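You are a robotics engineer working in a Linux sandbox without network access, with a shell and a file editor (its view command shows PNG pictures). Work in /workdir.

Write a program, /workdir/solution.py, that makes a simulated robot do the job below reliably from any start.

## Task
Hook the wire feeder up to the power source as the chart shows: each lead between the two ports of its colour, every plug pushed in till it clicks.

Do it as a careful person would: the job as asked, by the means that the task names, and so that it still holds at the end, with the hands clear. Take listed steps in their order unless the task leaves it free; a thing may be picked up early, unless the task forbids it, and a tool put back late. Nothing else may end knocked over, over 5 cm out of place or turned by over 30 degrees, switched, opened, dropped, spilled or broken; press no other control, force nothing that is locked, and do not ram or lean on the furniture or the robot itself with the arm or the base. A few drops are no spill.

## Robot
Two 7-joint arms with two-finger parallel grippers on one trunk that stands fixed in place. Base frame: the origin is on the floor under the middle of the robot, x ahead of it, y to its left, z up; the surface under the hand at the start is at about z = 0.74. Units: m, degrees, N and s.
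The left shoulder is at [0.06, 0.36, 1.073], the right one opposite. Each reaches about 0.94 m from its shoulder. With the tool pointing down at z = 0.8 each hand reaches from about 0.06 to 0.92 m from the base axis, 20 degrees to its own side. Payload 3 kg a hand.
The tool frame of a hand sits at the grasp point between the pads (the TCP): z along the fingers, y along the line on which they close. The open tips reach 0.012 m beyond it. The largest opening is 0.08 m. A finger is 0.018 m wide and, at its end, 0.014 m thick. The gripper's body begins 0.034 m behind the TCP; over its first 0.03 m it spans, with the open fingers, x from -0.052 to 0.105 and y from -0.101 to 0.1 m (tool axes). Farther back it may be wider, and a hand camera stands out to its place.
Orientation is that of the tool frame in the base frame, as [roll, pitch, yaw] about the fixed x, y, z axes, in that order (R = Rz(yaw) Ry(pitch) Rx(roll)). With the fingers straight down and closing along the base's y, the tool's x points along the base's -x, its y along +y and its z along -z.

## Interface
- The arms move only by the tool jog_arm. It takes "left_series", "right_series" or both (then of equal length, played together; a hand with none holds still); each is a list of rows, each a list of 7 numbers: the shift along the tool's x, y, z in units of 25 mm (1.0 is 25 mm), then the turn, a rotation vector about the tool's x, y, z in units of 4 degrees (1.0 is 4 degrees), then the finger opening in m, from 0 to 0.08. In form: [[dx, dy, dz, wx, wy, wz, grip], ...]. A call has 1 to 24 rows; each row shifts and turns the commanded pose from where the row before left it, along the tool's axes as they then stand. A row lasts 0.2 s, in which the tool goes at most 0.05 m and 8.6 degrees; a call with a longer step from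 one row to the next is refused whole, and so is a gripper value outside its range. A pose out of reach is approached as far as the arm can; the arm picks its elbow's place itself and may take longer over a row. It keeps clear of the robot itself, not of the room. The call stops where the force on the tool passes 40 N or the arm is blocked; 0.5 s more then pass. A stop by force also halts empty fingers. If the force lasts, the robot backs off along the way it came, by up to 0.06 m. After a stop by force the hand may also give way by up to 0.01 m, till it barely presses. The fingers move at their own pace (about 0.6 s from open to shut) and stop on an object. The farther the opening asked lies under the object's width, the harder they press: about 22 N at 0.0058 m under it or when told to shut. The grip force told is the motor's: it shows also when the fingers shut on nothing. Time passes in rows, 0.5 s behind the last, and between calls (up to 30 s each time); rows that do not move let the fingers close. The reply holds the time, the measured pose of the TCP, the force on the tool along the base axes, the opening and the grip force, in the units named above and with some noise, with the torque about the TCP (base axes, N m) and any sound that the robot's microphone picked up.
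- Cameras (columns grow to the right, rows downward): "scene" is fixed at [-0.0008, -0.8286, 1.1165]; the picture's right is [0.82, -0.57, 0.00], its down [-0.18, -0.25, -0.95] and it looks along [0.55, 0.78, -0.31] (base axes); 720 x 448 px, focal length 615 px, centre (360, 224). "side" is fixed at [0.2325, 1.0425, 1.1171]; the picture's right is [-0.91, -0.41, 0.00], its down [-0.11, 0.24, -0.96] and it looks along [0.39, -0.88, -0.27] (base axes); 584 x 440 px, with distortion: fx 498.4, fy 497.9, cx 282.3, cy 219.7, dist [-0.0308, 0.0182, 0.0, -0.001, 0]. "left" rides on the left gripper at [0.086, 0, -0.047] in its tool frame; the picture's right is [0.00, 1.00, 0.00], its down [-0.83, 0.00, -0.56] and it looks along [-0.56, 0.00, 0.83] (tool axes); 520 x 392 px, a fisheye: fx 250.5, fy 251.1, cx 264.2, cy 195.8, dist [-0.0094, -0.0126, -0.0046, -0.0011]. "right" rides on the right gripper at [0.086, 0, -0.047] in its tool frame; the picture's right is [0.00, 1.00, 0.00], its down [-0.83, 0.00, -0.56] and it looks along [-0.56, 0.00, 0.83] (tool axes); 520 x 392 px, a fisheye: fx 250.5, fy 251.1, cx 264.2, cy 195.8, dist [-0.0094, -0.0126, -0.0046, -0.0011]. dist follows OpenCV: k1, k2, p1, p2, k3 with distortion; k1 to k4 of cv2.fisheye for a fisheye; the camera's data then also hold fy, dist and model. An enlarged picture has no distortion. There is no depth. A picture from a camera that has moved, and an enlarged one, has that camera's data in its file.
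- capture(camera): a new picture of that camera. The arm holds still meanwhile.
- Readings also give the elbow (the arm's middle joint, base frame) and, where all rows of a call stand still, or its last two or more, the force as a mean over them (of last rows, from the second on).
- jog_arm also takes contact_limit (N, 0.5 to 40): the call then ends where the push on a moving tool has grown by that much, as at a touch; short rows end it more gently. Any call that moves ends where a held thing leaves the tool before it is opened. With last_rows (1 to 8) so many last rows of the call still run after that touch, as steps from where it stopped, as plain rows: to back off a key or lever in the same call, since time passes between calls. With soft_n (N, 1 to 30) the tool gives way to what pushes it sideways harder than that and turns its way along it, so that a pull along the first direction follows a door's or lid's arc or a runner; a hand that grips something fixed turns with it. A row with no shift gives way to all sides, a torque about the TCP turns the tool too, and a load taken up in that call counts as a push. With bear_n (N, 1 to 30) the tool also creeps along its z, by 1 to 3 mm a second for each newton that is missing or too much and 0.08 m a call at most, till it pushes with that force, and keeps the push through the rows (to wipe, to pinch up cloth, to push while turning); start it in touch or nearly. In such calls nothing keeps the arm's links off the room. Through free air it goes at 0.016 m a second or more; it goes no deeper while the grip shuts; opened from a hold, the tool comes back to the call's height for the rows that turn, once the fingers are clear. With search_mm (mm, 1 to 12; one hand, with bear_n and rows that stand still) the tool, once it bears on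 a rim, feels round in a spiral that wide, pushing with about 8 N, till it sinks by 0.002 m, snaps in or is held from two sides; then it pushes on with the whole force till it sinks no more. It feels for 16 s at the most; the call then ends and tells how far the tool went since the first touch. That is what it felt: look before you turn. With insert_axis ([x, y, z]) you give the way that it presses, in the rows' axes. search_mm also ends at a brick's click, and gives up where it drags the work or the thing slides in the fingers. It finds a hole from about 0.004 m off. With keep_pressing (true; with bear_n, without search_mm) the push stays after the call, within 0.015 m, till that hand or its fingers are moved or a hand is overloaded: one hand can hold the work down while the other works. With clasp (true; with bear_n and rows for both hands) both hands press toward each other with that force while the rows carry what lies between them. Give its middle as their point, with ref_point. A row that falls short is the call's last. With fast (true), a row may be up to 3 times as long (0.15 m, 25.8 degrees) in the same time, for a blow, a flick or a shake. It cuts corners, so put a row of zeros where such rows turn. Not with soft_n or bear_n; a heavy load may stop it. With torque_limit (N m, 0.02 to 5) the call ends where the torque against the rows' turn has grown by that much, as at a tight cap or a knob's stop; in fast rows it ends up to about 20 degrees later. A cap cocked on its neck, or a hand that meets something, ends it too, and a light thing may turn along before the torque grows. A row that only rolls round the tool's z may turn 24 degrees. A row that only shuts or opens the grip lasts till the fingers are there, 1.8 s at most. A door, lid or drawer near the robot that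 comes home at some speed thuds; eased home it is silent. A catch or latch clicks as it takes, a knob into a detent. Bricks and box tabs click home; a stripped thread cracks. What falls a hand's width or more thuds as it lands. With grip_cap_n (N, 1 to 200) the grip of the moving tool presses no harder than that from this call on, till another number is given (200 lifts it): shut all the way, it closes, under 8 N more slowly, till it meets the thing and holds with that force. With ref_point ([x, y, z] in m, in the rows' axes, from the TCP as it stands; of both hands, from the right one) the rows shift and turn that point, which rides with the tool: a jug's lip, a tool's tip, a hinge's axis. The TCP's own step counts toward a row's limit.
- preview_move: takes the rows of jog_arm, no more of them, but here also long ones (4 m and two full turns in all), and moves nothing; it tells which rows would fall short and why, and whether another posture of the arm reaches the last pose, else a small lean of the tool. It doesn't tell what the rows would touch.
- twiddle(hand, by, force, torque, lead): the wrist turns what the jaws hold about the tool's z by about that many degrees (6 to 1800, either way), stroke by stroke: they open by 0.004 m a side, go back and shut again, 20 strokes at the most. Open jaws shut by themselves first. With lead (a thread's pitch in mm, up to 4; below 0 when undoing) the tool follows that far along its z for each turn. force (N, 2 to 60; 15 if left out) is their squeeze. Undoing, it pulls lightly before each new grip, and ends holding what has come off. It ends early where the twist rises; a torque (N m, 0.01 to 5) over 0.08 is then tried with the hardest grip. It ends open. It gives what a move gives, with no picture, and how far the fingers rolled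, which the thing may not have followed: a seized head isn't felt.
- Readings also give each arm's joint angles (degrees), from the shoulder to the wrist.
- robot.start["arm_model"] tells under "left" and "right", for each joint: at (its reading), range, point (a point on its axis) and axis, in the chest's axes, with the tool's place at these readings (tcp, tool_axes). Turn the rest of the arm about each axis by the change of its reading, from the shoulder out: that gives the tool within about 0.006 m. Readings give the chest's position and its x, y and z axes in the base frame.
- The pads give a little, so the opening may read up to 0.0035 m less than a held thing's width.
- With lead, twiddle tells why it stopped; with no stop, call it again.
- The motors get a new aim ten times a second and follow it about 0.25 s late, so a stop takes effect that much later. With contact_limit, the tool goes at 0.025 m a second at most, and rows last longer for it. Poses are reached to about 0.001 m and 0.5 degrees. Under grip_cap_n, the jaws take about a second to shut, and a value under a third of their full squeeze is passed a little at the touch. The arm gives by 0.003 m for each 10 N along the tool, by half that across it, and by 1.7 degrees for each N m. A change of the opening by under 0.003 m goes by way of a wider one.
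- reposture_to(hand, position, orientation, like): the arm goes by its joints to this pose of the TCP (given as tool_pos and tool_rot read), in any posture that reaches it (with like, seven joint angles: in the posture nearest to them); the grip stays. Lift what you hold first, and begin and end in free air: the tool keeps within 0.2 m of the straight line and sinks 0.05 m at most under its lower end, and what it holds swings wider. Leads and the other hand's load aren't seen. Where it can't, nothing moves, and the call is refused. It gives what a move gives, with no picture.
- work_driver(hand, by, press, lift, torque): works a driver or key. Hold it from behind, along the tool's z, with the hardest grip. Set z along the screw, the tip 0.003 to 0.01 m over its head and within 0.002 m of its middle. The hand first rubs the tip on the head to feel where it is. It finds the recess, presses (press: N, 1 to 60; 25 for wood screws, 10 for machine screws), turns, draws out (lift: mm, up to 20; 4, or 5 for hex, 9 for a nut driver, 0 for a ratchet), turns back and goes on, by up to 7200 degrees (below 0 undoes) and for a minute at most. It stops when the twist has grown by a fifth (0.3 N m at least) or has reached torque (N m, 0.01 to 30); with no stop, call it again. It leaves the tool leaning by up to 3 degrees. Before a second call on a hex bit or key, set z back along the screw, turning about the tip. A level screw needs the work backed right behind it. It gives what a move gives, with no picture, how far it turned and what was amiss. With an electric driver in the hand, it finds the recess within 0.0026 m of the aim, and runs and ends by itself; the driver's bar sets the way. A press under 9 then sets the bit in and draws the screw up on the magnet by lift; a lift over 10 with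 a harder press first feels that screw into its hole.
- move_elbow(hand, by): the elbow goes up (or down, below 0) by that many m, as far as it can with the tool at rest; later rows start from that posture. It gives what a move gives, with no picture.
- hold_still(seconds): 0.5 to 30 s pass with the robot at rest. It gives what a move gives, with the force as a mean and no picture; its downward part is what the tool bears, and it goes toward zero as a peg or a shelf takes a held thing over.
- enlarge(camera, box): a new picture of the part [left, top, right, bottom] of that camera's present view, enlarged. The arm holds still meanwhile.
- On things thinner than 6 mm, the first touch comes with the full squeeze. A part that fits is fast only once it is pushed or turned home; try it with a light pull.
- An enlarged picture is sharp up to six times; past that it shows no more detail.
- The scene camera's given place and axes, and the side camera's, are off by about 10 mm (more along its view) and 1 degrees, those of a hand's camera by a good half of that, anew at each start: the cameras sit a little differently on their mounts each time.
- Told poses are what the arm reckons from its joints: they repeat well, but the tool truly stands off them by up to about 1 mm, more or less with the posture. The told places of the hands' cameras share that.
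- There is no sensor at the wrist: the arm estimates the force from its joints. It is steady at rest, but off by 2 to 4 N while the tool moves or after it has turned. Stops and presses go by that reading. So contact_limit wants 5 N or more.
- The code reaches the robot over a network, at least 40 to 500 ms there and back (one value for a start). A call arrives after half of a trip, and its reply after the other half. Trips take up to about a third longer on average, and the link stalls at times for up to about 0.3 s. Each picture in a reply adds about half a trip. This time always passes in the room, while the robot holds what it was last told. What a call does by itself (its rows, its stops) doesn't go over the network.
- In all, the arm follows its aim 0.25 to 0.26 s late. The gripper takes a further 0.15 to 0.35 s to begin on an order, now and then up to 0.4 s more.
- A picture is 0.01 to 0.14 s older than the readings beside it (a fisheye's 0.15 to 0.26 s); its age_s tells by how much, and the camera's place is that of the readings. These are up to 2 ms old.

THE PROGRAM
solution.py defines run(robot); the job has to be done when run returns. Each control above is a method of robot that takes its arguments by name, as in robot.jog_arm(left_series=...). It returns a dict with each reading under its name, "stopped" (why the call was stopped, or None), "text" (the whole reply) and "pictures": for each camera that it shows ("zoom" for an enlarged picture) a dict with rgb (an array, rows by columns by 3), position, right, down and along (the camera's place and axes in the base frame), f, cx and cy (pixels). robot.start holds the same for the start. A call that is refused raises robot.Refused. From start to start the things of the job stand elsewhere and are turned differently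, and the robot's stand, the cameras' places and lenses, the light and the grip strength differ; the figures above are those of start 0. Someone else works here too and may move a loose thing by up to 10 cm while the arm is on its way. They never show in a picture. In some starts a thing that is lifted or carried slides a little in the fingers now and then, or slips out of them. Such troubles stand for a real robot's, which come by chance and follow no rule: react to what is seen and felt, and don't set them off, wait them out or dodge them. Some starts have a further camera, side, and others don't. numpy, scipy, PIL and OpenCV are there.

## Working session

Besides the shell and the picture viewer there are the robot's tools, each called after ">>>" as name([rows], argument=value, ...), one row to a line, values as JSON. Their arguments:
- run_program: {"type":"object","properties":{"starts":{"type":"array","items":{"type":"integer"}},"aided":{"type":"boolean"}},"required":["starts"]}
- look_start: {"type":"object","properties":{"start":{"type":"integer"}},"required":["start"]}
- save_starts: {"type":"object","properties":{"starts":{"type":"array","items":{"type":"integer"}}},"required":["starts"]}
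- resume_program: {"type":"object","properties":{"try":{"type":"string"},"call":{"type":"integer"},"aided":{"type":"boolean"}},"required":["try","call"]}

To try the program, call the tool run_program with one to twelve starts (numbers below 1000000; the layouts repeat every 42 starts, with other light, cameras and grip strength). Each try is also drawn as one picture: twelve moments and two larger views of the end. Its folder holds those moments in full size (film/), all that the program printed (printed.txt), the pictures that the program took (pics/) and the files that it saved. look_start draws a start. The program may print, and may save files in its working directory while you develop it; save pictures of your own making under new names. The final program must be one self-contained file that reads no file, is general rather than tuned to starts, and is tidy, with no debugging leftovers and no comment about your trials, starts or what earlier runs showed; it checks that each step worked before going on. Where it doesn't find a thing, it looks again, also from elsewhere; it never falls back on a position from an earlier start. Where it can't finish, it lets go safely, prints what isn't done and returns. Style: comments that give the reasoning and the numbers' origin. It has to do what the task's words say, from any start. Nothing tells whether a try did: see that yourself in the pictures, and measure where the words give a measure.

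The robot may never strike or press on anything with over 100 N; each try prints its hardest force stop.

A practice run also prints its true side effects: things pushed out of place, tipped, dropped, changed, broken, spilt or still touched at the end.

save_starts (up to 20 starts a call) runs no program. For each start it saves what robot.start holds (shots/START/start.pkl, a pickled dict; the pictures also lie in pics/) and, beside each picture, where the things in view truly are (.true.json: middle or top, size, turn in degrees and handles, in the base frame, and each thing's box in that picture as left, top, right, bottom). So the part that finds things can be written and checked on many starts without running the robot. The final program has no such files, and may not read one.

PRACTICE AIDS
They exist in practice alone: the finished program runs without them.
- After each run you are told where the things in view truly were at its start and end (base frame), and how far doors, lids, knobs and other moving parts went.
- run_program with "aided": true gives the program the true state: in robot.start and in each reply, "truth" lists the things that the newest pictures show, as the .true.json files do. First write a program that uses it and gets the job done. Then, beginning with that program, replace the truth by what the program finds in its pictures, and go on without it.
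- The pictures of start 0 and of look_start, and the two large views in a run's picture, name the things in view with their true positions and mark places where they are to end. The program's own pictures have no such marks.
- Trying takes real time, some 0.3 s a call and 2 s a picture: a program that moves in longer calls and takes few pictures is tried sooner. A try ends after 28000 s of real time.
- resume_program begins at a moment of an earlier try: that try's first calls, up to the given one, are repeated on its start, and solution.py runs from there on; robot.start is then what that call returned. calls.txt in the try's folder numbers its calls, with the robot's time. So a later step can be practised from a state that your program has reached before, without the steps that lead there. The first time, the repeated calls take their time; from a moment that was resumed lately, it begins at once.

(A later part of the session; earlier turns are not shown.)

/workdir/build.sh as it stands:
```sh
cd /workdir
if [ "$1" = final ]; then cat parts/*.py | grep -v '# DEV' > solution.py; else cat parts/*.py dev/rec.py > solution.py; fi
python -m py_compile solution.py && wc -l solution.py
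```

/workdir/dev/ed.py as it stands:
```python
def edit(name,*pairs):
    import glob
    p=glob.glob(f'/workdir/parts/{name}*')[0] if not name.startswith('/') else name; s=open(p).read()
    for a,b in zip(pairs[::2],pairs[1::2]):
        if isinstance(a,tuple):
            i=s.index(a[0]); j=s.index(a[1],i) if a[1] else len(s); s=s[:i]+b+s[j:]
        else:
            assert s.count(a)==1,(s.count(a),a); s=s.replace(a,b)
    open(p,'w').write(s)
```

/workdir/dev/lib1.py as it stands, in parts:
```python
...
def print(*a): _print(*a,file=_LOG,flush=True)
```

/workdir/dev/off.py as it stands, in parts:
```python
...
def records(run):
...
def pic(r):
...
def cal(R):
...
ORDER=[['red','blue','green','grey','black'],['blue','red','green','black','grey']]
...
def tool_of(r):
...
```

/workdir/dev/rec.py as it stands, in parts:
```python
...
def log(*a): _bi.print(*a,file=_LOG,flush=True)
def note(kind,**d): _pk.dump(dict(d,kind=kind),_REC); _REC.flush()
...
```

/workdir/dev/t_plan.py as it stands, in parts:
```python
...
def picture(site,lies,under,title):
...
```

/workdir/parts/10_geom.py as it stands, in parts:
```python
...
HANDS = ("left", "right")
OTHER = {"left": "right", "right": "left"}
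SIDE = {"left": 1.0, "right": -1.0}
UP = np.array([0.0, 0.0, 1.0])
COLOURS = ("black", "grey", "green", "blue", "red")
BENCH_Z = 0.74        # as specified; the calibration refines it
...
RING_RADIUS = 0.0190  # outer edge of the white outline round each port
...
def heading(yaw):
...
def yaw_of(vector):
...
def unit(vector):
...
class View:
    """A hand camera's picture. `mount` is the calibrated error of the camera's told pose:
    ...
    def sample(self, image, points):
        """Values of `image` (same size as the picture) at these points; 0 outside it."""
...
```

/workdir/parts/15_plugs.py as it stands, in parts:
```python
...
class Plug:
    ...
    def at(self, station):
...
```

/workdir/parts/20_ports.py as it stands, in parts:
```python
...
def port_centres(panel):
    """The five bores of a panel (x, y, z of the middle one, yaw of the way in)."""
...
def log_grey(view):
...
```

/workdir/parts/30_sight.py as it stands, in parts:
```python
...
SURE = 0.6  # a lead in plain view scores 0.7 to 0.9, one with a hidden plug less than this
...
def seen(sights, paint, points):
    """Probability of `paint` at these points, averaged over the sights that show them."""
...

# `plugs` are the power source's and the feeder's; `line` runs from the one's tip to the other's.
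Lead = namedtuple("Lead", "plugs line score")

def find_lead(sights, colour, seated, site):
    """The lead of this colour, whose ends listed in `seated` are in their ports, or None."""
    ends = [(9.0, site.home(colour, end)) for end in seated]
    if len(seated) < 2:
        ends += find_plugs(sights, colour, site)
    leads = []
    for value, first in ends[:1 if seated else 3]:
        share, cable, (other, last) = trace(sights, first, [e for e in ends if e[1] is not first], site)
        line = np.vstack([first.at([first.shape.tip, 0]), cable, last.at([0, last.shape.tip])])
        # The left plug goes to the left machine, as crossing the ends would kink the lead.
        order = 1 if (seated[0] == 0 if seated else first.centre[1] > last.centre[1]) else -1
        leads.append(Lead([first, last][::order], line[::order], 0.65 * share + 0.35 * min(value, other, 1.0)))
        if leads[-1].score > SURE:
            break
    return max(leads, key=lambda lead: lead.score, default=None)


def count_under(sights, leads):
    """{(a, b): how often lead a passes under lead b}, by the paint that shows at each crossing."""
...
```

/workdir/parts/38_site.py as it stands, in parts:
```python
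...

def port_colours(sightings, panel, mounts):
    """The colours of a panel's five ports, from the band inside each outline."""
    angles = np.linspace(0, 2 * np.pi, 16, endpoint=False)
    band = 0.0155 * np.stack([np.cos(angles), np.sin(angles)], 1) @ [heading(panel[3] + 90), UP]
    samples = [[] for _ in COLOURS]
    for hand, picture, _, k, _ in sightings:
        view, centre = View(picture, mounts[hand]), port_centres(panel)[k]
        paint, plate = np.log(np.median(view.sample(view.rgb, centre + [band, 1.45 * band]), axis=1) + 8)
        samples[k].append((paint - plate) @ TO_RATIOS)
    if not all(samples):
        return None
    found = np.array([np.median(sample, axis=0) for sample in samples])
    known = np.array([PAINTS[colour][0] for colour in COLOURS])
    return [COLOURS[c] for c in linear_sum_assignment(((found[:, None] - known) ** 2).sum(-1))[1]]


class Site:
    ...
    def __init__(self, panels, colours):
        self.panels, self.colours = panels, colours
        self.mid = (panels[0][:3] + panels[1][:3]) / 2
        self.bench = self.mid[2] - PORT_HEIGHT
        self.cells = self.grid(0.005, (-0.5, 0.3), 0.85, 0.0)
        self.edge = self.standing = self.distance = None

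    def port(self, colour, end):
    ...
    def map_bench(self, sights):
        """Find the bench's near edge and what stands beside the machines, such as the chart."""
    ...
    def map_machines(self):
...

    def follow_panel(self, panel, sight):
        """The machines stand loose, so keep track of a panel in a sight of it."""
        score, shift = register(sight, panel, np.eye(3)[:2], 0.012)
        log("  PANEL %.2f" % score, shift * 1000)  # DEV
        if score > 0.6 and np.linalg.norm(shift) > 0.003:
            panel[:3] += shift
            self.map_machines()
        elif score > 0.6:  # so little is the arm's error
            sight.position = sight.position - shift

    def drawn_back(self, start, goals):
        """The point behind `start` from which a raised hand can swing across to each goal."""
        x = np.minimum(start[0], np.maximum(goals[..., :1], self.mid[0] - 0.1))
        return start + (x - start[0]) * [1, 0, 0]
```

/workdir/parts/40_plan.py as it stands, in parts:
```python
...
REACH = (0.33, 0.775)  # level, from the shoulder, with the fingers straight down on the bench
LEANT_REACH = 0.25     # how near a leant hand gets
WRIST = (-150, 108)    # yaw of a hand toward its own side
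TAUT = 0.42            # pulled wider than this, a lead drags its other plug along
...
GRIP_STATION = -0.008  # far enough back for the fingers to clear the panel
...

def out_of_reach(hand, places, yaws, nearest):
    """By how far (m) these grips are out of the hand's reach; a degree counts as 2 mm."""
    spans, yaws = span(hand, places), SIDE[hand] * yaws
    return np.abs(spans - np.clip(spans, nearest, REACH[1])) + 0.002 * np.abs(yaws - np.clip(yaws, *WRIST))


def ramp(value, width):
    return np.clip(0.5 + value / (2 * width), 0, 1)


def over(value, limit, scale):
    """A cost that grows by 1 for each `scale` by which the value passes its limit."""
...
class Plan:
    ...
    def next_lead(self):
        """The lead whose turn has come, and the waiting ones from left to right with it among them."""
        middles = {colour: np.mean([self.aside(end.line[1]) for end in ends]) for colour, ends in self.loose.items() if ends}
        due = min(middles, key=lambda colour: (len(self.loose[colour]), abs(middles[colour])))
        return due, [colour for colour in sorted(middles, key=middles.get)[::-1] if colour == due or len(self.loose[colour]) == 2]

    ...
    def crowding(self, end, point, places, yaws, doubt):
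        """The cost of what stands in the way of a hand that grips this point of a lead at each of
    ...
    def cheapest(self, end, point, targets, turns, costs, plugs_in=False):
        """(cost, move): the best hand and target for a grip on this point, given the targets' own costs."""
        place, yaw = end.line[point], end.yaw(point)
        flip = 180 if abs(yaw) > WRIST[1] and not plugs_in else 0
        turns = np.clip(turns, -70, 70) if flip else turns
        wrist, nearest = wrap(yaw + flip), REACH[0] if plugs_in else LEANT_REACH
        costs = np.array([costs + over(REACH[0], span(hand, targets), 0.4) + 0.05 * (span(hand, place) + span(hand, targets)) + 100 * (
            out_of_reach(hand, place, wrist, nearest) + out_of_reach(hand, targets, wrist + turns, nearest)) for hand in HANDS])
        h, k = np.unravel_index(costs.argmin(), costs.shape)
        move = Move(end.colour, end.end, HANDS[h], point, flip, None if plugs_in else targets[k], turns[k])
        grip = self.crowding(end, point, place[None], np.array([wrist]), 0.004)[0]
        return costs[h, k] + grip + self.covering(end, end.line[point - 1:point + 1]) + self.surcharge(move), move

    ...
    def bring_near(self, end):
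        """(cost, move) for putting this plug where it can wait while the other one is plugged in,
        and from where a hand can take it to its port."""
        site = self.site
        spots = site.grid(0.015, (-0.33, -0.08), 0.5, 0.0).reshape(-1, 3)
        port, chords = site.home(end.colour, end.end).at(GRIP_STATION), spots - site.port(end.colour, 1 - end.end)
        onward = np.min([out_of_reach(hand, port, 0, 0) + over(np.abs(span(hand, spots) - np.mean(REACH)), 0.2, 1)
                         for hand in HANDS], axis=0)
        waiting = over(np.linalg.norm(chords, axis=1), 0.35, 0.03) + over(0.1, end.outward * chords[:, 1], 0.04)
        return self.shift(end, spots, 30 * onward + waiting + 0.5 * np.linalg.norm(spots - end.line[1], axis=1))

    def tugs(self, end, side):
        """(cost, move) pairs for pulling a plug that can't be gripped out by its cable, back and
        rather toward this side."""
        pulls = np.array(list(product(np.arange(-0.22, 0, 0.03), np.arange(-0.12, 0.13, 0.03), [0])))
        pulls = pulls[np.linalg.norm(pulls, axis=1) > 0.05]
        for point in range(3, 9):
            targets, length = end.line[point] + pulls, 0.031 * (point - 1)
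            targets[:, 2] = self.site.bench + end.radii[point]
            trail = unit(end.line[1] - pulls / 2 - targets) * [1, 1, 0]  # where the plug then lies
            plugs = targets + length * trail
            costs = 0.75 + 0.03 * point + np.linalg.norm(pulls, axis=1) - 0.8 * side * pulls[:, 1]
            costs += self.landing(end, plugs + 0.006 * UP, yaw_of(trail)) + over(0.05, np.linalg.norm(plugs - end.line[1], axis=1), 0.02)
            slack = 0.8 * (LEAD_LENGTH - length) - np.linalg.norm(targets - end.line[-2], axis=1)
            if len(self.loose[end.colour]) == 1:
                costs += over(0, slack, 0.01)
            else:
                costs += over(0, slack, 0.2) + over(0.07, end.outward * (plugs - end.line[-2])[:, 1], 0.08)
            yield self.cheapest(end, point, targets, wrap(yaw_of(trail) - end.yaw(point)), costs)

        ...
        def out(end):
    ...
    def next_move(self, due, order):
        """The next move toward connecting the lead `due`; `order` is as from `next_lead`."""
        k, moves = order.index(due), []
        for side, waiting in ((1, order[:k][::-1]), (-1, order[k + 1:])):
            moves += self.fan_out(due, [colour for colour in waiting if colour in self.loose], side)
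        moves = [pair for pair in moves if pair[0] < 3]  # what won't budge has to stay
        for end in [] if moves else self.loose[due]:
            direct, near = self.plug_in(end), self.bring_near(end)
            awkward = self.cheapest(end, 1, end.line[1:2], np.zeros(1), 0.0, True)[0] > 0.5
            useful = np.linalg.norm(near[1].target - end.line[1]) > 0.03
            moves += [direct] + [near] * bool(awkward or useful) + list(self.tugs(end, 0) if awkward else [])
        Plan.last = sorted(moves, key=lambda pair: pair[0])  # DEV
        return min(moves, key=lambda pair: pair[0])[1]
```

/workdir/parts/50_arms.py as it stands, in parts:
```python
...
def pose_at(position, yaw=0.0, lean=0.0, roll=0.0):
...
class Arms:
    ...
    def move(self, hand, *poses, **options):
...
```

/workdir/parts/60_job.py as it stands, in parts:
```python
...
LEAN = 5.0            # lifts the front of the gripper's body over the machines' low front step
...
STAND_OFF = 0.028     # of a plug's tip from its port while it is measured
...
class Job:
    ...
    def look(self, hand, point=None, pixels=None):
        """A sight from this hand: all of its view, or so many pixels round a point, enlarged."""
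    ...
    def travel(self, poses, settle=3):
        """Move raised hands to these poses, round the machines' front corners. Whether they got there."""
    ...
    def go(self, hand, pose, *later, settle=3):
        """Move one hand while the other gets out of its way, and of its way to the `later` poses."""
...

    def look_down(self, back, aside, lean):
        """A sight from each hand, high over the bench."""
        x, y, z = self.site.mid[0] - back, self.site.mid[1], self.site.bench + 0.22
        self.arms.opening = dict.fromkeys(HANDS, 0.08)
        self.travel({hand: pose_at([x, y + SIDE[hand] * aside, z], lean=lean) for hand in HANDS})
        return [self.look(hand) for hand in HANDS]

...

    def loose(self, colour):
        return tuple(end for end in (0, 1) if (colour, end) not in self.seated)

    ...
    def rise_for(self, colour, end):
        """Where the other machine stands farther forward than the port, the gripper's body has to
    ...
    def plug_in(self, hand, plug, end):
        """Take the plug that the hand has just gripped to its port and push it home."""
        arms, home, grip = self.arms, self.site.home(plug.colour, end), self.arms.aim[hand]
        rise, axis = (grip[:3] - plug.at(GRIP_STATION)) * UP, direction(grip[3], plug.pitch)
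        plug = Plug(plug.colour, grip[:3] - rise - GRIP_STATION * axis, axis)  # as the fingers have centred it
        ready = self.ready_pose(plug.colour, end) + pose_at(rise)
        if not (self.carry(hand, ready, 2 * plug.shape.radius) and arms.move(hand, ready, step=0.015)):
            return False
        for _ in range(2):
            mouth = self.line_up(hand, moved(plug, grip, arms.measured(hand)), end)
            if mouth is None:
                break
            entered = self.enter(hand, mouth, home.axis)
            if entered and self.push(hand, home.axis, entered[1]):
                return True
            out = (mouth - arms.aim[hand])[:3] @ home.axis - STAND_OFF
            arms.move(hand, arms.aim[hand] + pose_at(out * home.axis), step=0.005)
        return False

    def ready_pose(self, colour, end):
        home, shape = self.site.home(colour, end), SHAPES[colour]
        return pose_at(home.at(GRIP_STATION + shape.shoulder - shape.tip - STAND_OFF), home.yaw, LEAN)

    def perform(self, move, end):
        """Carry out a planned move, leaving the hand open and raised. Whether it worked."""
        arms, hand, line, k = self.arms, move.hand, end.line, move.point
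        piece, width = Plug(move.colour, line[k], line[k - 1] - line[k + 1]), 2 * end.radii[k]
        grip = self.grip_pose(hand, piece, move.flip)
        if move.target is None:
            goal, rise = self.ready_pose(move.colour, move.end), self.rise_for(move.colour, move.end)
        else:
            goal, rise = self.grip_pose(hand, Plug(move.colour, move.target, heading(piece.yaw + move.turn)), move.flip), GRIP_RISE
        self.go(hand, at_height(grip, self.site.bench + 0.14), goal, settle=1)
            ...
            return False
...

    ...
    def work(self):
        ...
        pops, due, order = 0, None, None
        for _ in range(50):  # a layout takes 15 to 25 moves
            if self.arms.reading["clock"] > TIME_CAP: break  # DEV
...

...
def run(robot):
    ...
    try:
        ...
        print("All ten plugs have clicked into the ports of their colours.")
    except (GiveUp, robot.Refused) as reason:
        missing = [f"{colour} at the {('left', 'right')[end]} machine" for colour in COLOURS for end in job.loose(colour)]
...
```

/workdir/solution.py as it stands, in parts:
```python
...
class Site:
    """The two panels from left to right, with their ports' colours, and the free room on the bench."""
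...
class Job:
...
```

```bash
cd /workdir/dev; python - <<'E'
from ed import edit
edit('20',
'''def find_panels(view):
''','''def rows_of_five(score, step):
    """From a map of single outlines' scores: for each yaw, the five of a panel centred on each cell."""
    for yaw in range(-24, 25):
        shifts = np.rint(port_centres(np.array([0, 0, 0, yaw]))[:, :2] / step).astype(int)
        yield yaw, np.array([np.roll(score, tuple(-shift), (0, 1)) for shift in shifts])


def find_panels(view):
''',
('''    for yaw in range(-24, 25):
        shifts = np.rint(port_centres(np.array([0, 0, 0, yaw]))[:, :2] / step).astype(int)
        row = ''','        row = (row.mean'),'''    for yaw, row in rows_of_five(score, step):
''')
edit('35',('def register(',None),'''def ring_scores(view, centres, yaw):
    """How much of a port's white outline shows round each of these centres, from 0 to 1.
    Unlike `measure_ring`, this makes do with the parts that plugs and fingers leave in view."""
    angles = np.linspace(0, 2 * np.pi, 48, endpoint=False)
    spokes = np.stack([np.cos(angles), np.sin(angles)], 1) @ [heading(yaw + 90), UP]
    pixel = np.linalg.norm(centres.reshape(-1, 3).mean(0) - view.position) / view.focal[0]
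    radii = RING_RADIUS - 0.0007 + np.array([0, -1, 1]) * (0.0012 + pixel)  # the line is 1.4 mm wide
    image = cv2.GaussianBlur(log_grey(view), (0, 0), 0.0003 / pixel)
    ring, inner, outer = (view.sample(image, centres[..., None, :] + radius * spokes) for radius in radii)
    ridge = np.tanh(np.maximum(ring - inner, 0) / 0.2) * np.tanh(np.maximum(ring - outer, 0) / 0.5)
    return (ridge * (np.minimum(inner, outer) > 2)).mean(-1)


def register(view, panel, ways, reach):
    """(score, shift): the shift of a panel along two ways, up to `reach`, that lays its outlines
    on their picture. The score is the sum over the five."""
    shift = np.zeros(3)
    for span in (np.linspace(-1, 1, 25), np.linspace(-1, 1, 11) / 12):
        shifts = shift + reach * np.stack(np.meshgrid(span, span), -1).reshape(-1, 2) @ ways
        scores = ring_scores(view, port_centres(panel) + shifts[:, None], panel[3]).sum(1)
        shift = shifts[scores.argmax()]
    return float(scores.max()), shift


def search_panel(view, panel):
    """(score, panel): where this panel is now, if its machine has been moved by up to 0.12 m."""
    step = 0.0015
    grid = panel[:3] + step * np.moveaxis(np.mgrid[-80:81, -146:147, 0:1][..., 0], 0, -1)
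    rows = rows_of_five(ring_scores(view, grid, panel[3]), step)
    _, cell, yaw = max((row.sum(0).max(), row.sum(0).argmax(), yaw) for yaw, row in rows)
    panel = np.append(grid.reshape(-1, 3)[cell], yaw)
    score, shift = register(view, panel, LEVEL, 0.004)
    return score, panel + np.append(shift, 0)
''')
edit('10','UP = np.array([0.0, 0.0, 1.0])\n','LEVEL, UP = np.eye(3)[:2], np.eye(3)[2]\n')
E
cat > t_refind.py <<'E'
from off import *
rng=np.random.default_rng(0)
for s in (0,1,3,7,8,9,12,15,16,18):
    R=records(f'011_start{s}'); panels,mounts=cal(R); out=[]
    P=[r for r in R if r['kind']=='pic' and 'look_down' in r['stack']]
    sel=lambda lean:[r for r in P if abs(tool_of(r)[4]-lean)<2][-2:]
    for tag,rs in (('3:',sel(-10)),('2:',sel(-20)),('1:',sel(-25))):
        for r in rs:
            m=HANDS.index(r['hand']); v=View(pic(r),mounts[r['hand']]); g=panels[m]+[*rng.uniform(-0.07,0.07,2),0,rng.uniform(-8,8)]
            t=time.time(); sc,p=search_panel(v,g); t=time.time()-t
            out.append('%s %.2f/%.2f>%.2f(%.0f,%.0f,%.0f)'%(tag,register(v,panels[m],LEVEL,0.012)[0],register(v,g,LEVEL,0.012)[0],sc,*((p-panels[m])[[0,1,3]]*[1000,1000,1])))
    print(s,'%.1fs'%t,' '.join(out))
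E
python t_refind.py
```

```text
0 0.5s 2: 0.43/0.15>0.42(-1,3,-0) 2: 0.90/0.19>1.03(0,49,-0) 1: 1.14/0.22>1.24(-0,-0,-0) 1: 1.42/0.08>1.48(-0,-0,-0)
1 0.5s 3: 1.70/0.24>1.61(0,-1,-0) 3: 1.44/0.14>1.43(-3,-49,-1) 2: 1.12/0.23>1.15(1,-48,-0) 2: 0.79/0.17>0.81(2,1,2) 1: 2.01/0.31>1.72(1,-0,1) 1: 1.78/0.15>1.77(0,0,0)
3 0.6s 3: 1.03/0.20>1.07(0,97,-1) 3: 0.73/0.15>0.73(-4,-49,-1) 2: 0.60/0.28>0.60(-1,1,0) 2: 0.33/0.09>0.32(1,1,0) 1: 1.37/0.25>1.35(-0,-1,0) 1: 0.88/0.03>0.99(-4,-48,-1)
7 0.5s 2: 0.65/0.07>0.66(2,-2,-0) 2: 0.67/0.14>0.74(-1,49,-1) 1: 1.23/0.10>1.31(0,1,-0) 1: 1.17/0.12>1.25(-0,-49,-0)
8 0.5s 2: 0.39/0.22>0.39(-1,3,-0) 2: 0.57/0.12>0.64(1,0,1) 1: 1.03/0.02>1.08(-1,-0,-0) 1: 1.56/0.11>1.63(-5,-49,-1)
9 0.5s 2: 0.68/0.47>0.69(0,3,0) 2: 1.17/0.40>1.14(-0,0,1) 1: 1.50/0.06>1.42(-0,-0,0) 1: 1.63/0.77>1.84(-1,1,-0)
12 0.5s 2: 0.64/0.15>0.65(-2,1,0) 2: 1.35/0.07>1.40(1,1,-0) 1: 1.38/0.10>1.25(-1,-0,-1) 1: 2.06/0.30>2.12(0,0,-0)
15 0.5s 2: 0.62/0.10>0.62(-1,4,0) 2: 0.94/0.09>0.91(-1,-49,-1) 1: 1.31/0.16>1.26(-0,1,-1) 1: 1.73/0.64>1.68(-0,-49,0)
16 0.5s 3: 0.61/0.07>0.60(0,-0,0) 3: 0.65/0.10>0.62(-1,-48,-0) 2: 0.24/0.05>0.24(-1,3,0) 2: 0.52/0.04>0.53(-1,-0,-0) 1: 0.87/0.18>0.84(0,-1,0) 1: 1.05/0.28>1.14(0,-0,-0)
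18 0.6s 2: 0.93/0.16>0.99(-1,-50,0) 2: 0.98/0.16>1.13(3,50,-1) 1: 1.92/0.26>1.90(-0,-1,0) 1: 1.90/1.01>1.89(-0,-0,-1)
```

```bash
cd /workdir/dev; python - <<'E'
from ed import edit
edit('38',
"        self.edge = self.standing = self.distance = None\n",
"        self.edge, self.standing = None, np.zeros(self.cells.shape[:2], bool)\n        self.map_machines()\n",
('    def follow_panel','    def drawn_back'),'''    def follow_panel(self, panel, sight):
        """The machines stand loose, so keep track of a panel in a sight of it. Whether it is seen."""
        score, shift = register(sight, panel, LEVEL, 0.012)
        log("  PANEL %.2f" % score, shift * 1000)  # DEV
        if score > PANEL_SEEN and np.linalg.norm(shift) > 0.003:
            panel[:3] += shift
            self.map_machines()
        elif score > PANEL_SEEN:  # so little is the arm's error
            sight.position = sight.position - shift
        return score > PANEL_SEEN

''',
'''def port_colours(''','''PANEL_SEEN = 0.6  # `register` gives 0.7 to 2 for a panel in view, and mostly under 0.3 for none


def port_colours(''')
edit('30',
('# `plugs` are the power','def find_lead'),'''# `line` runs from the tip of the left machine's plug to the tip of the right machine's.
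Lead = namedtuple("Lead", "line score")


''',
"Lead([first, last][::order], line[::order], ","Lead(line[::order], ")
edit('40',
('def out_of_reach','def ramp'),'''def out_of_reach(hand, places, yaws, nearest):
    """By how far (m) these grips are out of the hand's reach; a degree counts as 2 mm."""
    spans, yaws = span(hand, places), SIDE[hand] * yaws
    return (np.abs(spans - np.clip(spans, nearest, REACH[1])) + 0.002 * np.abs(yaws - np.clip(yaws, *WRIST))
            + over(OTHER_ARM, span(OTHER[hand], places), 1))


''',
"WRIST = (-150","OTHER_ARM = 0.32       # nearer than this to the other shoulder, the arms meet\nWRIST = (-150",
'''        """The lead whose turn has come, and the waiting ones from left to right with it among them."""''',
'''        """The lead to connect next (one with a plug in already, else the one nearest the middle),
        and the order from left to right in which it and the waiting leads lie."""''',
'''        grip = self.crowding(end, point, place[None], np.array([wrist]), 0.004)[0]
''','''        grip = self.crowding(end, point, place[None], np.array([wrist]), 0.004)[0] + over(self.site.edge - 0.01, place[0], 0.02)
''',
'''        return self.shift(end, spots, 30 * onward + waiting + 0.5''','''        waiting += over(site.edge + 0.1, spots[:, 0], 0.15)  # the cable may push it back meanwhile
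        return self.shift(end, spots, 30 * onward + waiting + 0.5''',
('''        """(cost, move) pairs for pulling a plug''','''            targets[:, 2] = self.site.bench + end.radii[point]'''),
'''        """(cost, move) pairs for pulling a plug that can't be gripped out by its cable, rather toward
        this side. A cable can't push, so it goes forward only if the plug points to the robot."""
        steps = np.array(list(product(np.arange(-0.22, 0.18, 0.03), np.arange(-0.12, 0.13, 0.03), [0])))
        for point in range(3, 9):
            pulling = unit(steps) @ unit(end.line[point] - end.line[1]) > 0.3
            pulls = steps[(np.linalg.norm(steps, axis=1) > 0.05) & (pulling | (steps[:, 0] < 0))]
            targets, length = end.line[point] + pulls, 0.031 * (point - 1)
''',
'''            slack = 0.8 *''','''            costs += self.crowding(end, point, targets, yaw_of(trail), 0.015) + over(self.site.edge, targets[:, 0], 0.02)
            slack = 0.8 *''',
"useful = np.linalg.norm(near[1].target - end.line[1]) > 0.03","useful = near[1].flip or np.linalg.norm(near[1].target - end.line[1]) > 0.03")
edit('60',
('    def look_down','    def loose('),'''    def find_again(self, end):
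        """Look from afar for a panel that is no longer where it was."""
        hand, panel = HANDS[end], self.site.panels[end]
        self.go(hand, pose_at([max(self.front - 0.22, 0.36), panel[1], BENCH_Z + 0.24], lean=10))
        sight = self.look(hand)
        score, found = search_panel(sight, panel)
        log("AGAIN %.2f %.2f" % (score, register(sight, panel, LEVEL, 0.004)[0]), found - panel)  # DEV
        if score > max(PANEL_SEEN, 1.15 * register(sight, panel, LEVEL, 0.004)[0]):
            panel[:] = found
            self.front = self.site.mid[0] = min(self.front, panel[0] + 0.025)
            self.site.map_machines()

    def look_down(self, back, aside, lean):
        """A sight from each hand, high over the bench."""
        x, y, z = self.site.mid[0] - back, self.site.mid[1], self.site.bench + 0.22
        self.arms.opening = dict.fromkeys(HANDS, 0.08)
        self.travel({hand: pose_at([x, y + SIDE[hand] * aside, z], lean=lean) for hand in HANDS})
        return [self.look(hand) for hand in HANDS]

    def survey(self):
        """The leads by colour, and the (lower, upper) pairs of those that cross."""
        site, sights, leads = self.site, [], {}
        for count, station in enumerate(((0.135, 0.16, -25), (0.16, 0.4, -20), (0.22, 0.26, -10))):
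            sights += self.look_down(*station)
            for end in () if count else (0, 1):
                if not site.follow_panel(site.panels[end], sights[end]):
                    self.find_again(end)
            if site.edge is None:  # mapping the bench takes the wider second view too
                if not count:
                    continue
                site.map_bench(sights)
                note("site", edge=site.edge, standing=site.standing)  # DEV
            for colour in COLOURS:
                ends = [end for end in (0, 1) if (colour, end) in self.seated]
                leads[colour] = find_lead(sights, colour, ends, site)
            # From the first station, a plug more than 0.45 m out is seen too much aslant.
            if all(lead and lead.score > SURE and (count or np.abs(lead.line[:, 1] - site.mid[1]).max() < 0.45)
                   for colour, lead in leads.items() if self.loose(colour)):
                break
        leads = {colour: lead for colour, lead in leads.items() if lead}
        return leads, set(count_under(sights, leads))

''',
"for _ in range(50):  # a layout takes 15 to 25 moves","for _ in range(60):  # ten plugs to push in, about as many to put aside, and room for mishaps",
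"    except (GiveUp, robot.Refused) as reason:","    except Exception as reason:  # whatever it is, the hands must still let go and stand clear")
E
time python t_replan.py 011_start{0,1,3,7,8,9,12,15,16,18}
```

```text
011_start0 8 edge -0.32 OLD green0r p3 f0 [-0.23 -0.52] t5 NEW 0.9 green0r p4 f0 [-0.25 -0.55] t10
011_start0 9 edge -0.32 OLD green0r p4 f0 [-0.23 -0.52] t5 NEW 1.0 green0r p4 f0 [-0.29 -0.49] t-26
011_start0 10 edge -0.32 OLD green0r p5 f0 [-0.24 -0.55] t12 NEW 1.4 green0r p5 f0 [-0.24 -0.58] t14
011_start0 25 edge -0.32 OLD green0r p1 f0 [-0.25  0.03] t5 NEW 2.1 green0r p1 f0 [-0.22  0.04] t2
011_start1 5 edge -0.33 OLD red1l p4 f0 [-0.22 -0.23] t47 NEW 1.1 red1r p4 f0 [-0.22 -0.23] t47
011_start1 6 edge -0.33 OLD red1l p3 f0 [-0.19 -0.19] t45 NEW 1.0 red1r p3 f0 [-0.19 -0.19] t45
011_start1 7 edge -0.33 OLD red1l p5 f0 [-0.25 -0.24] t49 NEW 1.3 red1r p5 f0 [-0.31  0.  ] t-41
011_start1 8 edge -0.33 OLD red1l p6 f0 [-0.34 -0.15] t21 NEW 1.5 red1r p4 f0 [-0.22 -0.23] t47
011_start1 23 edge -0.33 OLD green0l p1 f0 None t-60 NEW 0.7 green0r p1 f0 [-0.22  0.01] t24
011_start3 14 edge -0.32 OLD green0r p1 f0 [-0.25 -0.03] t131 NEW 0.7 green0r p1 f0 [-0.22 -0.03] t122
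011_start3 15 edge -0.32 OLD green1r p1 f0 None t63 NEW 0.7 green0r p1 f0 [-0.22 -0.03] t111
011_start3 19 edge -0.32 OLD blue1l p1 f0 None t147 NEW 0.7 blue1r p1 f180 [-0.22 -0.14] t70
011_start7 19 edge -0.32 OLD green0r p1 f0 [-0.25  0.01] t68 NEW 1.2 green0r p1 f0 [-0.22  0.03] t65
011_start8 18 edge -0.33 OLD green0r p1 f0 [-0.27 -0.03] t80 NEW 1.3 green0r p1 f0 [-0.22 -0.02] t75
011_start16 5 edge -0.34 OLD grey0r p3 f0 [-0.19 -0.15] t16 NEW 0.9 grey0r p3 f0 [-0.16 -0.12] t29
011_start16 14 edge -0.34 OLD blue1r p6 f0 [-0.29  0.33] t-14 NEW 1.3 blue1l p6 f0 [-0.23  0.39] t-32
011_start16 15 edge -0.34 OLD blue1r p7 f0 [-0.32  0.36] t6 NEW 1.7 blue1l p6 f0 [-0.23  0.39] t-30
011_start16 16 edge -0.34 OLD blue1r p6 f0 [-0.28  0.33] t-12 NEW 1.7 blue1l p6 f0 [-0.22  0.39] t-30
011_start16 17 edge -0.34 OLD blue1r p8 f0 [-0.31  0.35] t37 NEW 2.2 blue1l p4 f0 [-0.17  0.42] t-60
011_start16 18 edge -0.34 OLD blue1l p4 f0 [-0.11  0.41] t-74 NEW 1.8 blue1l p4 f0 [-0.17  0.41] t-60
011_start16 19 edge -0.34 OLD blue1l p1 f0 [-0.27 -0.  ] t-38 NEW 1.9 blue1l p1 f0 [-0.24 -0.02] t-35
011_start18 10 edge -0.32 OLD black0l p3 f0 [-0.19  0.41] t-27 NEW 0.9 black0l p3 f0 [-0.22  0.44] t-21
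real	1m45.288s
user	1m23.146s
sys	0m12.634s
```

```bash
cd /workdir/dev; python - <<'E'
from ed import edit
edit('40',
"        waiting += over(site.edge + 0.1, spots[:, 0], 0.15)  # the cable may push it back meanwhile\n","",
"OTHER_ARM = 0.32       # nearer than this to the other shoulder, the arms meet\n","",
('def out_of_reach','def ramp'),'''def out_of_reach(hand, places, yaws, nearest):
    """By how far (m) these grips are out of the hand's reach; a degree counts as 2 mm."""
    spans, yaws = span(hand, places), SIDE[hand] * yaws
    across = over(-SIDE[hand] * places[..., 1], 0.09 + 0.5 * places[..., 0], 1)  # there it meets the other upper arm
    return np.abs(spans - np.clip(spans, nearest, REACH[1])) + 0.002 * np.abs(yaws - np.clip(yaws, *WRIST)) + across


''')
edit('60',
'''        if move.target is None:
            goal, rise = self.ready_pose(move.colour, move.end), self.rise_for(move.colour, move.end)
''','''        if move.target is None:
            home = self.site.home(move.colour, move.end)
            goal, rise = pose_at(home.at(GRIP_STATION), home.yaw, LEAN), self.rise_for(move.colour, move.end)
''',
'''        ready = self.ready_pose(plug.colour, end) + pose_at(rise)
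''','''        ready = pose_at(home.at(GRIP_STATION + plug.shape.shoulder - plug.shape.tip - STAND_OFF) + rise, home.yaw, LEAN)
''',
('    def ready_pose','    def perform'),'')
E
python t_replan.py 011_start{1,3,16}; grep -n "498\|497\|496\|495" ../runs/011_start3/calls.txt | cut -c1-150; ls; cat aided.py | head -20
```

```text
011_start1 5 edge -0.33 OLD red1l p4 f0 [-0.22 -0.23] t47 NEW 1.1 red1l p4 f0 [-0.28 -0.08] t-20
011_start1 6 edge -0.33 OLD red1l p3 f0 [-0.19 -0.19] t45 NEW 1.0 red1r p3 f0 [-0.19 -0.19] t45
011_start1 7 edge -0.33 OLD red1l p5 f0 [-0.25 -0.24] t49 NEW 1.1 red1l p5 f0 [-0.31 -0.09] t-11
011_start1 8 edge -0.33 OLD red1l p6 f0 [-0.34 -0.15] t21 NEW 1.5 red1r p4 f0 [-0.22 -0.23] t47
011_start3 19 edge -0.32 OLD blue1l p1 f0 None t147 NEW 0.7 blue1r p1 f180 [-0.27 -0.02] t54
011_start16 5 edge -0.34 OLD grey0r p3 f0 [-0.19 -0.15] t16 NEW 0.9 grey0r p3 f0 [-0.16 -0.12] t29
011_start16 14 edge -0.34 OLD blue1r p6 f0 [-0.29  0.33] t-14 NEW 1.3 blue1l p6 f0 [-0.23  0.39] t-32
011_start16 15 edge -0.34 OLD blue1r p7 f0 [-0.32  0.36] t6 NEW 1.7 blue1l p6 f0 [-0.23  0.39] t-30
011_start16 16 edge -0.34 OLD blue1r p6 f0 [-0.28  0.33] t-12 NEW 1.7 blue1l p6 f0 [-0.22  0.39] t-30
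011_start16 17 edge -0.34 OLD blue1r p8 f0 [-0.31  0.35] t37 NEW 2.2 blue1l p4 f0 [-0.17  0.42] t-60
011_start16 18 edge -0.34 OLD blue1l p4 f0 [-0.11  0.41] t-74 NEW 1.8 blue1l p4 f0 [-0.17  0.41] t-60
326:326 495.0 s jog_arm
327:327 496.3 s jog_arm
495:495 751.0 s capture
496:496 754.6 s jog_arm
497:497 754.8 s capture
498:498 755.0 s capture
aided.py
cam0.py
col0.py
col1.py
ed.py
jaw_middle.txt
layouts.py
lib0.py
lib1.py
mont.py
off.py
old010
old011
rec.py
short.py
short.sh
show_held.py
show_plan.py
show_seq.py
show_surveys.py
t_all.py
t_bend.py
t_bias.py
t_cal.py
t_cross.py
t_dims.py
t_final.py
t_fit.py
t_held.py
t_ik.py
t_jump.py
t_lead.py
t_model.py
t_moved.py
t_plan.py
t_plan2.py
t_refind.py
t_replan.py
t_survey.py
t_w.py
t_zoom.py
truth.py
v_lay.py

def lead_curve(a,b):
    t=np.linspace(0,1,40)[:,None]; p,q=a.at(a.shape.rear),b.at(b.shape.rear)
    for k in np.arange(0.02,0.4,0.01):
        c=(1-t)**3*p+3*t*(1-t)**2*(p-k*a.axis)+3*t*t*(1-t)*(q-k*b.axis)+t**3*q
        if np.linalg.norm(np.diff(c,axis=0),axis=1).sum()>=LEAD_LENGTH: break
    return c
def run(robot):
    robot=Rec(robot); A=Arms(robot); Z=np.zeros(6)
    A.opening={h:0.08 for h in HANDS}
    A.move_hands({h:[pose_at([0.40,SIDE[h]*0.22-0.05,1.0],0,10)] for h in HANDS},settle=3)
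    shots=[(h,robot.capture(camera=h)['pictures'][h]) for h in HANDS]
    found=sorted([f for h,p in shots for f in find_panels(View(p,Z))],key=lambda f:-f[0]); log(found)
    a=found[0][1]; c=next(p for s,p in found if abs(p[1]-a[1])>0.2)
    panels=sorted([a,c],key=lambda p:-p[1])
    park={h:pose_at([0.35,SIDE[h]*0.56,1.02]) for h in HANDS}
    for h,panel in zip(HANDS,panels):
        for yaw,lean,roll,back,up in [(0,-12,0,0.12,0.14),(30,12,25,0.14,0.11),(0,30,0,0.14,0.11),(-30,12,-25,0.14,0.11),(0,12,0,0.08,0.06)]:
            p=panel[:3]-back*heading(panel[3]+yaw)+up*UP
            A.move_hands({h:[pose_at(p,panel[3]+yaw,lean,roll)],OTHER[h]:[park[OTHER[h]]]},settle=3)
```

```bash
cd /workdir/runs; for f in 0{08,09,10,11}_start*/log.txt; do grep -B4 "left the tool" $f | grep -v "^GRIP\|^--" | awk -v f=$f '/left the tool/{print f, a, "->", b; next} {a=b; b=$3" "$5" "$6" "$7}'; done 2>/dev/null
```

```text
008_start4/log.txt 148.1 [0.64, -0.1564, 0.7917] -> 152.5 [0.5515, -0.1588, 0.7776]
008_start6/log.txt 652.4 [0.703, -0.247, 0.7876] -> 654.7 [0.7037, -0.2502, 0.839]
010_start18/log.txt 736.8 [0.5216, -0.4039, 0.7545] -> 739.0 [0.54, -0.3808, 0.8345]
010_start18/log.txt 1187.1 [0.458, -0.1419, 0.7583] -> 1189.6 [0.516, -0.1922, 0.8332]
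010_start8/log.txt 378.1 [0.5469, 0.013, 0.7596] -> 380.3 [0.6139, 0.0043, 0.8338]
010_start8/log.txt 918.2 [0.4649, 0.0699, 0.7548] -> 920.2 [0.507, 0.0555, 0.8331]
010_start8/log.txt 1068.2 [0.4972, 0.1022, 0.7533] -> 1070.3 [0.55, 0.0731, 0.8344]
010_start8/log.txt 1762.9 [0.498, 0.0699, 0.7541] -> 1764.9 [0.5382, 0.0532, 0.8341]
011_start0/log.txt 117.3 [0.5159, -0.3274, 0.7557] -> 119.5 [0.5226, -0.3782, 0.835]
011_start0/log.txt 799.1 [0.4502, -0.033, 0.7565] -> 802.9 [0.5949, -0.2364, 0.834]
011_start16/log.txt 1085.9 [0.3314, -0.069, 0.7596] -> 1088.5 [0.3859, -0.0846, 0.8349]
011_start18/log.txt 339.8 [0.5315, 0.0759, 0.7595] -> 342.5 [0.5288, 0.1828, 0.8339]
011_start8/log.txt 431.3 [0.6207, -0.2283, 0.7584] -> 433.4 [0.6026, -0.1725, 0.8343]
011_start8/log.txt 779.5 [0.4588, -0.0101, 0.7555] -> 781.5 [0.4832, 0.0135, 0.8346]
```

```bash
cd /workdir/dev; cat > mkhook.py <<'E'
"""usage: mkhook.py run call 'python code using self' -> appends a hook to the dev solution.py"""
from off import *
import textwrap,subprocess
run,n,code=sys.argv[1],int(sys.argv[2]),sys.argv[3]
R=records(run); panels,mounts=cal(R); P=[r for r in R if r['kind']=='plan' and r['n']>=n]
seated=P[0]['seated'] if P else {(c,e) for c in COLOURS for e in (0,1)}
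subprocess.run('bash /workdir/build.sh',shell=True)
open('/workdir/solution.py','a').write(f'''
TIME_CAP=2500
def _cal(self):
    panels=[np.array(p) for p in {[p.tolist() for p in panels]}]; self.mounts={{h:np.array(m) for h,m in {({h:m.tolist() for h,m in mounts.items()})}.items()}}
    note("cal",panels=panels,mounts=self.mounts)
    self.site=Site(panels,{ORDER}); self.front=self.site.mid[0]; self.seated={seated}
    arms,site=self.arms,self.site
{textwrap.indent(code,'    ')}
Job.calibrate=_cal
''')
E
python mkhook.py 011_start3 498 "leads,under=self.survey(); l=End('blue',1,leads['blue']).line
piece=self.locate('left',Plug('blue',l[1],l[0]-l[2]),180,[])
self.take('left',self.grip_pose('left',piece,180),piece.axis,0.0186)
g=arms.aim['left']; arms.move('left',g+pose_at([0,0,0.01]),g+pose_at([-0.085,0.03,0.005],-30),step=0.01); self.let_go('left')
site.panels[1]+=[0.04,-0.07,0,5]; site.map_machines()"; tail -12 ../solution.py | cut -c1-200
```

```text
1455 solution.py
TIME_CAP=2500
def _cal(self):
    panels=[np.array(p) for p in [[0.6303591477338248, 0.1188552544882436, 0.7847819692789942, -0.07473592469001994], [0.6301407469416901, -0.16329376409346477, 0.7847819692789942, -3.399183647969975]
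    note("cal",panels=panels,mounts=self.mounts)
    self.site=Site(panels,[['red', 'blue', 'green', 'grey', 'black'], ['blue', 'red', 'green', 'black', 'grey']]); self.front=self.site.mid[0]; self.seated={('blue', 0), ('green', 0), ('red', 0), ('bl
    arms,site=self.arms,self.site
    leads,under=self.survey(); l=End('blue',1,leads['blue']).line
    piece=self.locate('left',Plug('blue',l[1],l[0]-l[2]),180,[])
    self.take('left',self.grip_pose('left',piece,180),piece.axis,0.0186)
    g=arms.aim['left']; arms.move('left',g+pose_at([0,0,0.01]),g+pose_at([-0.085,0.03,0.005],-30),step=0.01); self.let_go('left')
    site.panels[1]+=[0.04,-0.07,0,5]; site.map_machines()
Job.calibrate=_cal
```

>>> resume_program(try="011_start3", call=498, aided=true)

```text
start 3: the program ran to its end; ended at 1004 s after 169 calls; force stops 0; side effects: none; picture: runs/012_start3/film.png
truly, at the start (base frame, m): blue water hose middle [0.313, 0.227, 0.741]; blue plug middle [0.454, 0.268, 0.749], turned -98.0 degrees; blue plug middle [0.436, 0.145, 0.749], turned -98.0 degrees; black welding cable middle [0.321, 0.135, 0.745]; black plug middle [0.449, 0.211, 0.752], turned -83.0 degrees; black plug middle [0.46, 0.088, 0.752], turned -85.0 degrees; red water hose middle [0.415, -0.009, 0.745]; red plug middle [0.549, 0.055, 0.749], turned -89.0 degrees; red plug middle [0.55, -0.069, 0.749], turned -89.0 degrees; grey control lead middle [0.428, -0.215, 0.745]; grey plug middle [0.556, -0.144, 0.751], turned -86.0 degrees; grey plug middle [0.563, -0.269, 0.751], turned -84.0 degrees; green gas hose middle [0.489, -0.34, 0.746]; green plug middle [0.634, -0.358, 0.749], turned -121.0 degrees; green plug middle [0.569, -0.464, 0.749], turned -122.0 degrees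; power source middle [0.825, 0.119, 0.886], turned -90.0 degrees
truly, at the end (base frame, m): blue water hose middle [0.447, 0.063, 0.765]; blue plug middle [0.615, 0.07, 0.784], turned 90.0 degrees; blue plug middle [0.269, 0.013, 0.704], turned -177.0 degrees; black welding cable middle [0.51, 0.053, 0.766]; black plug middle [0.611, 0.216, 0.784], turned -89.0 degrees; black plug middle [0.614, -0.113, 0.784], turned -94.0 degrees; red water hose middle [0.491, -0.082, 0.76]; red plug middle [0.615, 0.021, 0.784], turned -90.0 degrees; red plug middle [0.612, -0.211, 0.784], turned -94.0 degrees; grey control lead middle [0.491, 0.047, 0.774]; grey plug middle [0.611, 0.168, 0.784], turned -89.0 degrees; grey plug middle [0.617, -0.064, 0.784], turned -93.0 degrees; green gas hose middle [0.503, -0.009, 0.771]; green plug middle [0.614, -0.162, 0.784], turned -94.0 degrees; green plug middle [0.614, 0.119, 0.784], turned -90.0 degrees
Stopped: too many attempts. Not plugged in: blue at the right machine.
```

```bash
cd /workdir/dev; python short.py 012_start3; grep "AGAIN\|PANEL" ../runs/012_start3/log.txt | head -12; RES=0.002 python show_plan.py 012_start3:1:6; python t_replan.py 012_start3:1:2:3:4
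```

```text
== 012_start3
 L0.78 g-1.3 AGAIN 0.93 0.16 [-0.0451  0.021   0.     -5.6008]
1|30 U1t6l 1.8 [black:0.58,green:0.58,blue:0.20,red:0.55] g-6.6 FAIL
2|46 U1t5l 1.9 [black:0.59,green:0.59,blue:0.20,red:0.60] g-6.6 FAIL
3|62 U1t6l 2.2 [black:0.54,green:0.56,blue:0.20,red:0.60] g-6.6 FAIL
4|78 U1t5l 2.2 [black:0.57,green:0.59,blue:0.20,red:0.57] g-6.6 FAIL
5|94 U1t7l 3.2 [black:0.58,green:0.58,blue:0.20,red:0.56] g-6.6 FAIL
6|112 U1t6l 3.1 [black:0.57,green:0.58,blue:0.20,red:0.59] g-6.6 FAIL
7|128 U1t5l 2.8 [black:0.54,blue:0.19,red:0.60] g-6.6 FAIL
8|144 U1t6l 3.8 [black:0.58,green:0.56,blue:0.20,red:0.55] g-6.6 FAIL
9|160 U1t5l 4.2 [black:0.58,green:0.58,blue:0.21,red:0.53] g-6.6 FAIL
  PANEL 1.38 [-0.6 -0.4  0. ]
  PANEL 0.91 [-0.6  0.2  0. ]
  PANEL 1.39 [-0.4 -0.4  0. ]
  PANEL 0.12 [-12.6   6.2   0. ]
AGAIN 0.93 0.16 [-0.0451  0.021   0.     -5.6008]
  PANEL 1.48 [-0.6 -0.4  0. ]
  PANEL 1.00 [ 1.2 -0.2  0. ]
  PANEL 1.33 [-0.4 -0.6  0. ]
  PANEL 0.97 [1.2 0.  0. ]
  PANEL 1.30 [ 0.  -0.2  0. ]
  PANEL 0.97 [1. 0. 0.]
  PANEL 1.36 [-0.4 -0.4  0. ]
012_start3 1 edge -0.32 OLD blue1l p6 f180 [-0.14  0.27] t23 NEW 1.8 blue1l p6 f180 [-0.14  0.27] t23 | 1.8 blue1l p5 f180 [-0.17  0.34] t37 | 2.8 blue1l p7 f180 [-0.14  0.29] t28 | 3.2 blue1l p4 f180 [-0.2   0.35] t40
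012_start3 2 edge -0.32 OLD blue1l p5 f180 [-0.17  0.33] t36 NEW 1.9 blue1l p5 f180 [-0.17  0.33] t36 | 2.2 blue1l p6 f180 [-0.14  0.29] t28 | 2.8 blue1l p7 f180 [-0.14  0.29] t27 | 3.4 blue1l p4 f180 [-0.2   0.34] t38
012_start3 3 edge -0.32 OLD blue1l p6 f180 [-0.15  0.24] t16 NEW 2.2 blue1l p6 f180 [-0.15  0.24] t16 | 2.7 blue1l p7 f180 [-0.15  0.24] t17 | 2.8 blue1l p5 f180 [-0.18  0.27] t22 | 3.7 blue1l p8 f180 [-0.15  0.24] t18
012_start3 4 edge -0.32 OLD blue1l p5 f180 [-0.17  0.33] t37 NEW 2.2 blue1l p5 f180 [-0.17  0.33] t37 | 2.8 blue1l p7 f180 [-0.14  0.29] t28 | 3.2 blue1l p4 f180 [-0.2   0.34] t40 | 3.4 blue1l p6 f180 [-0.14  0.3 ] t29
```

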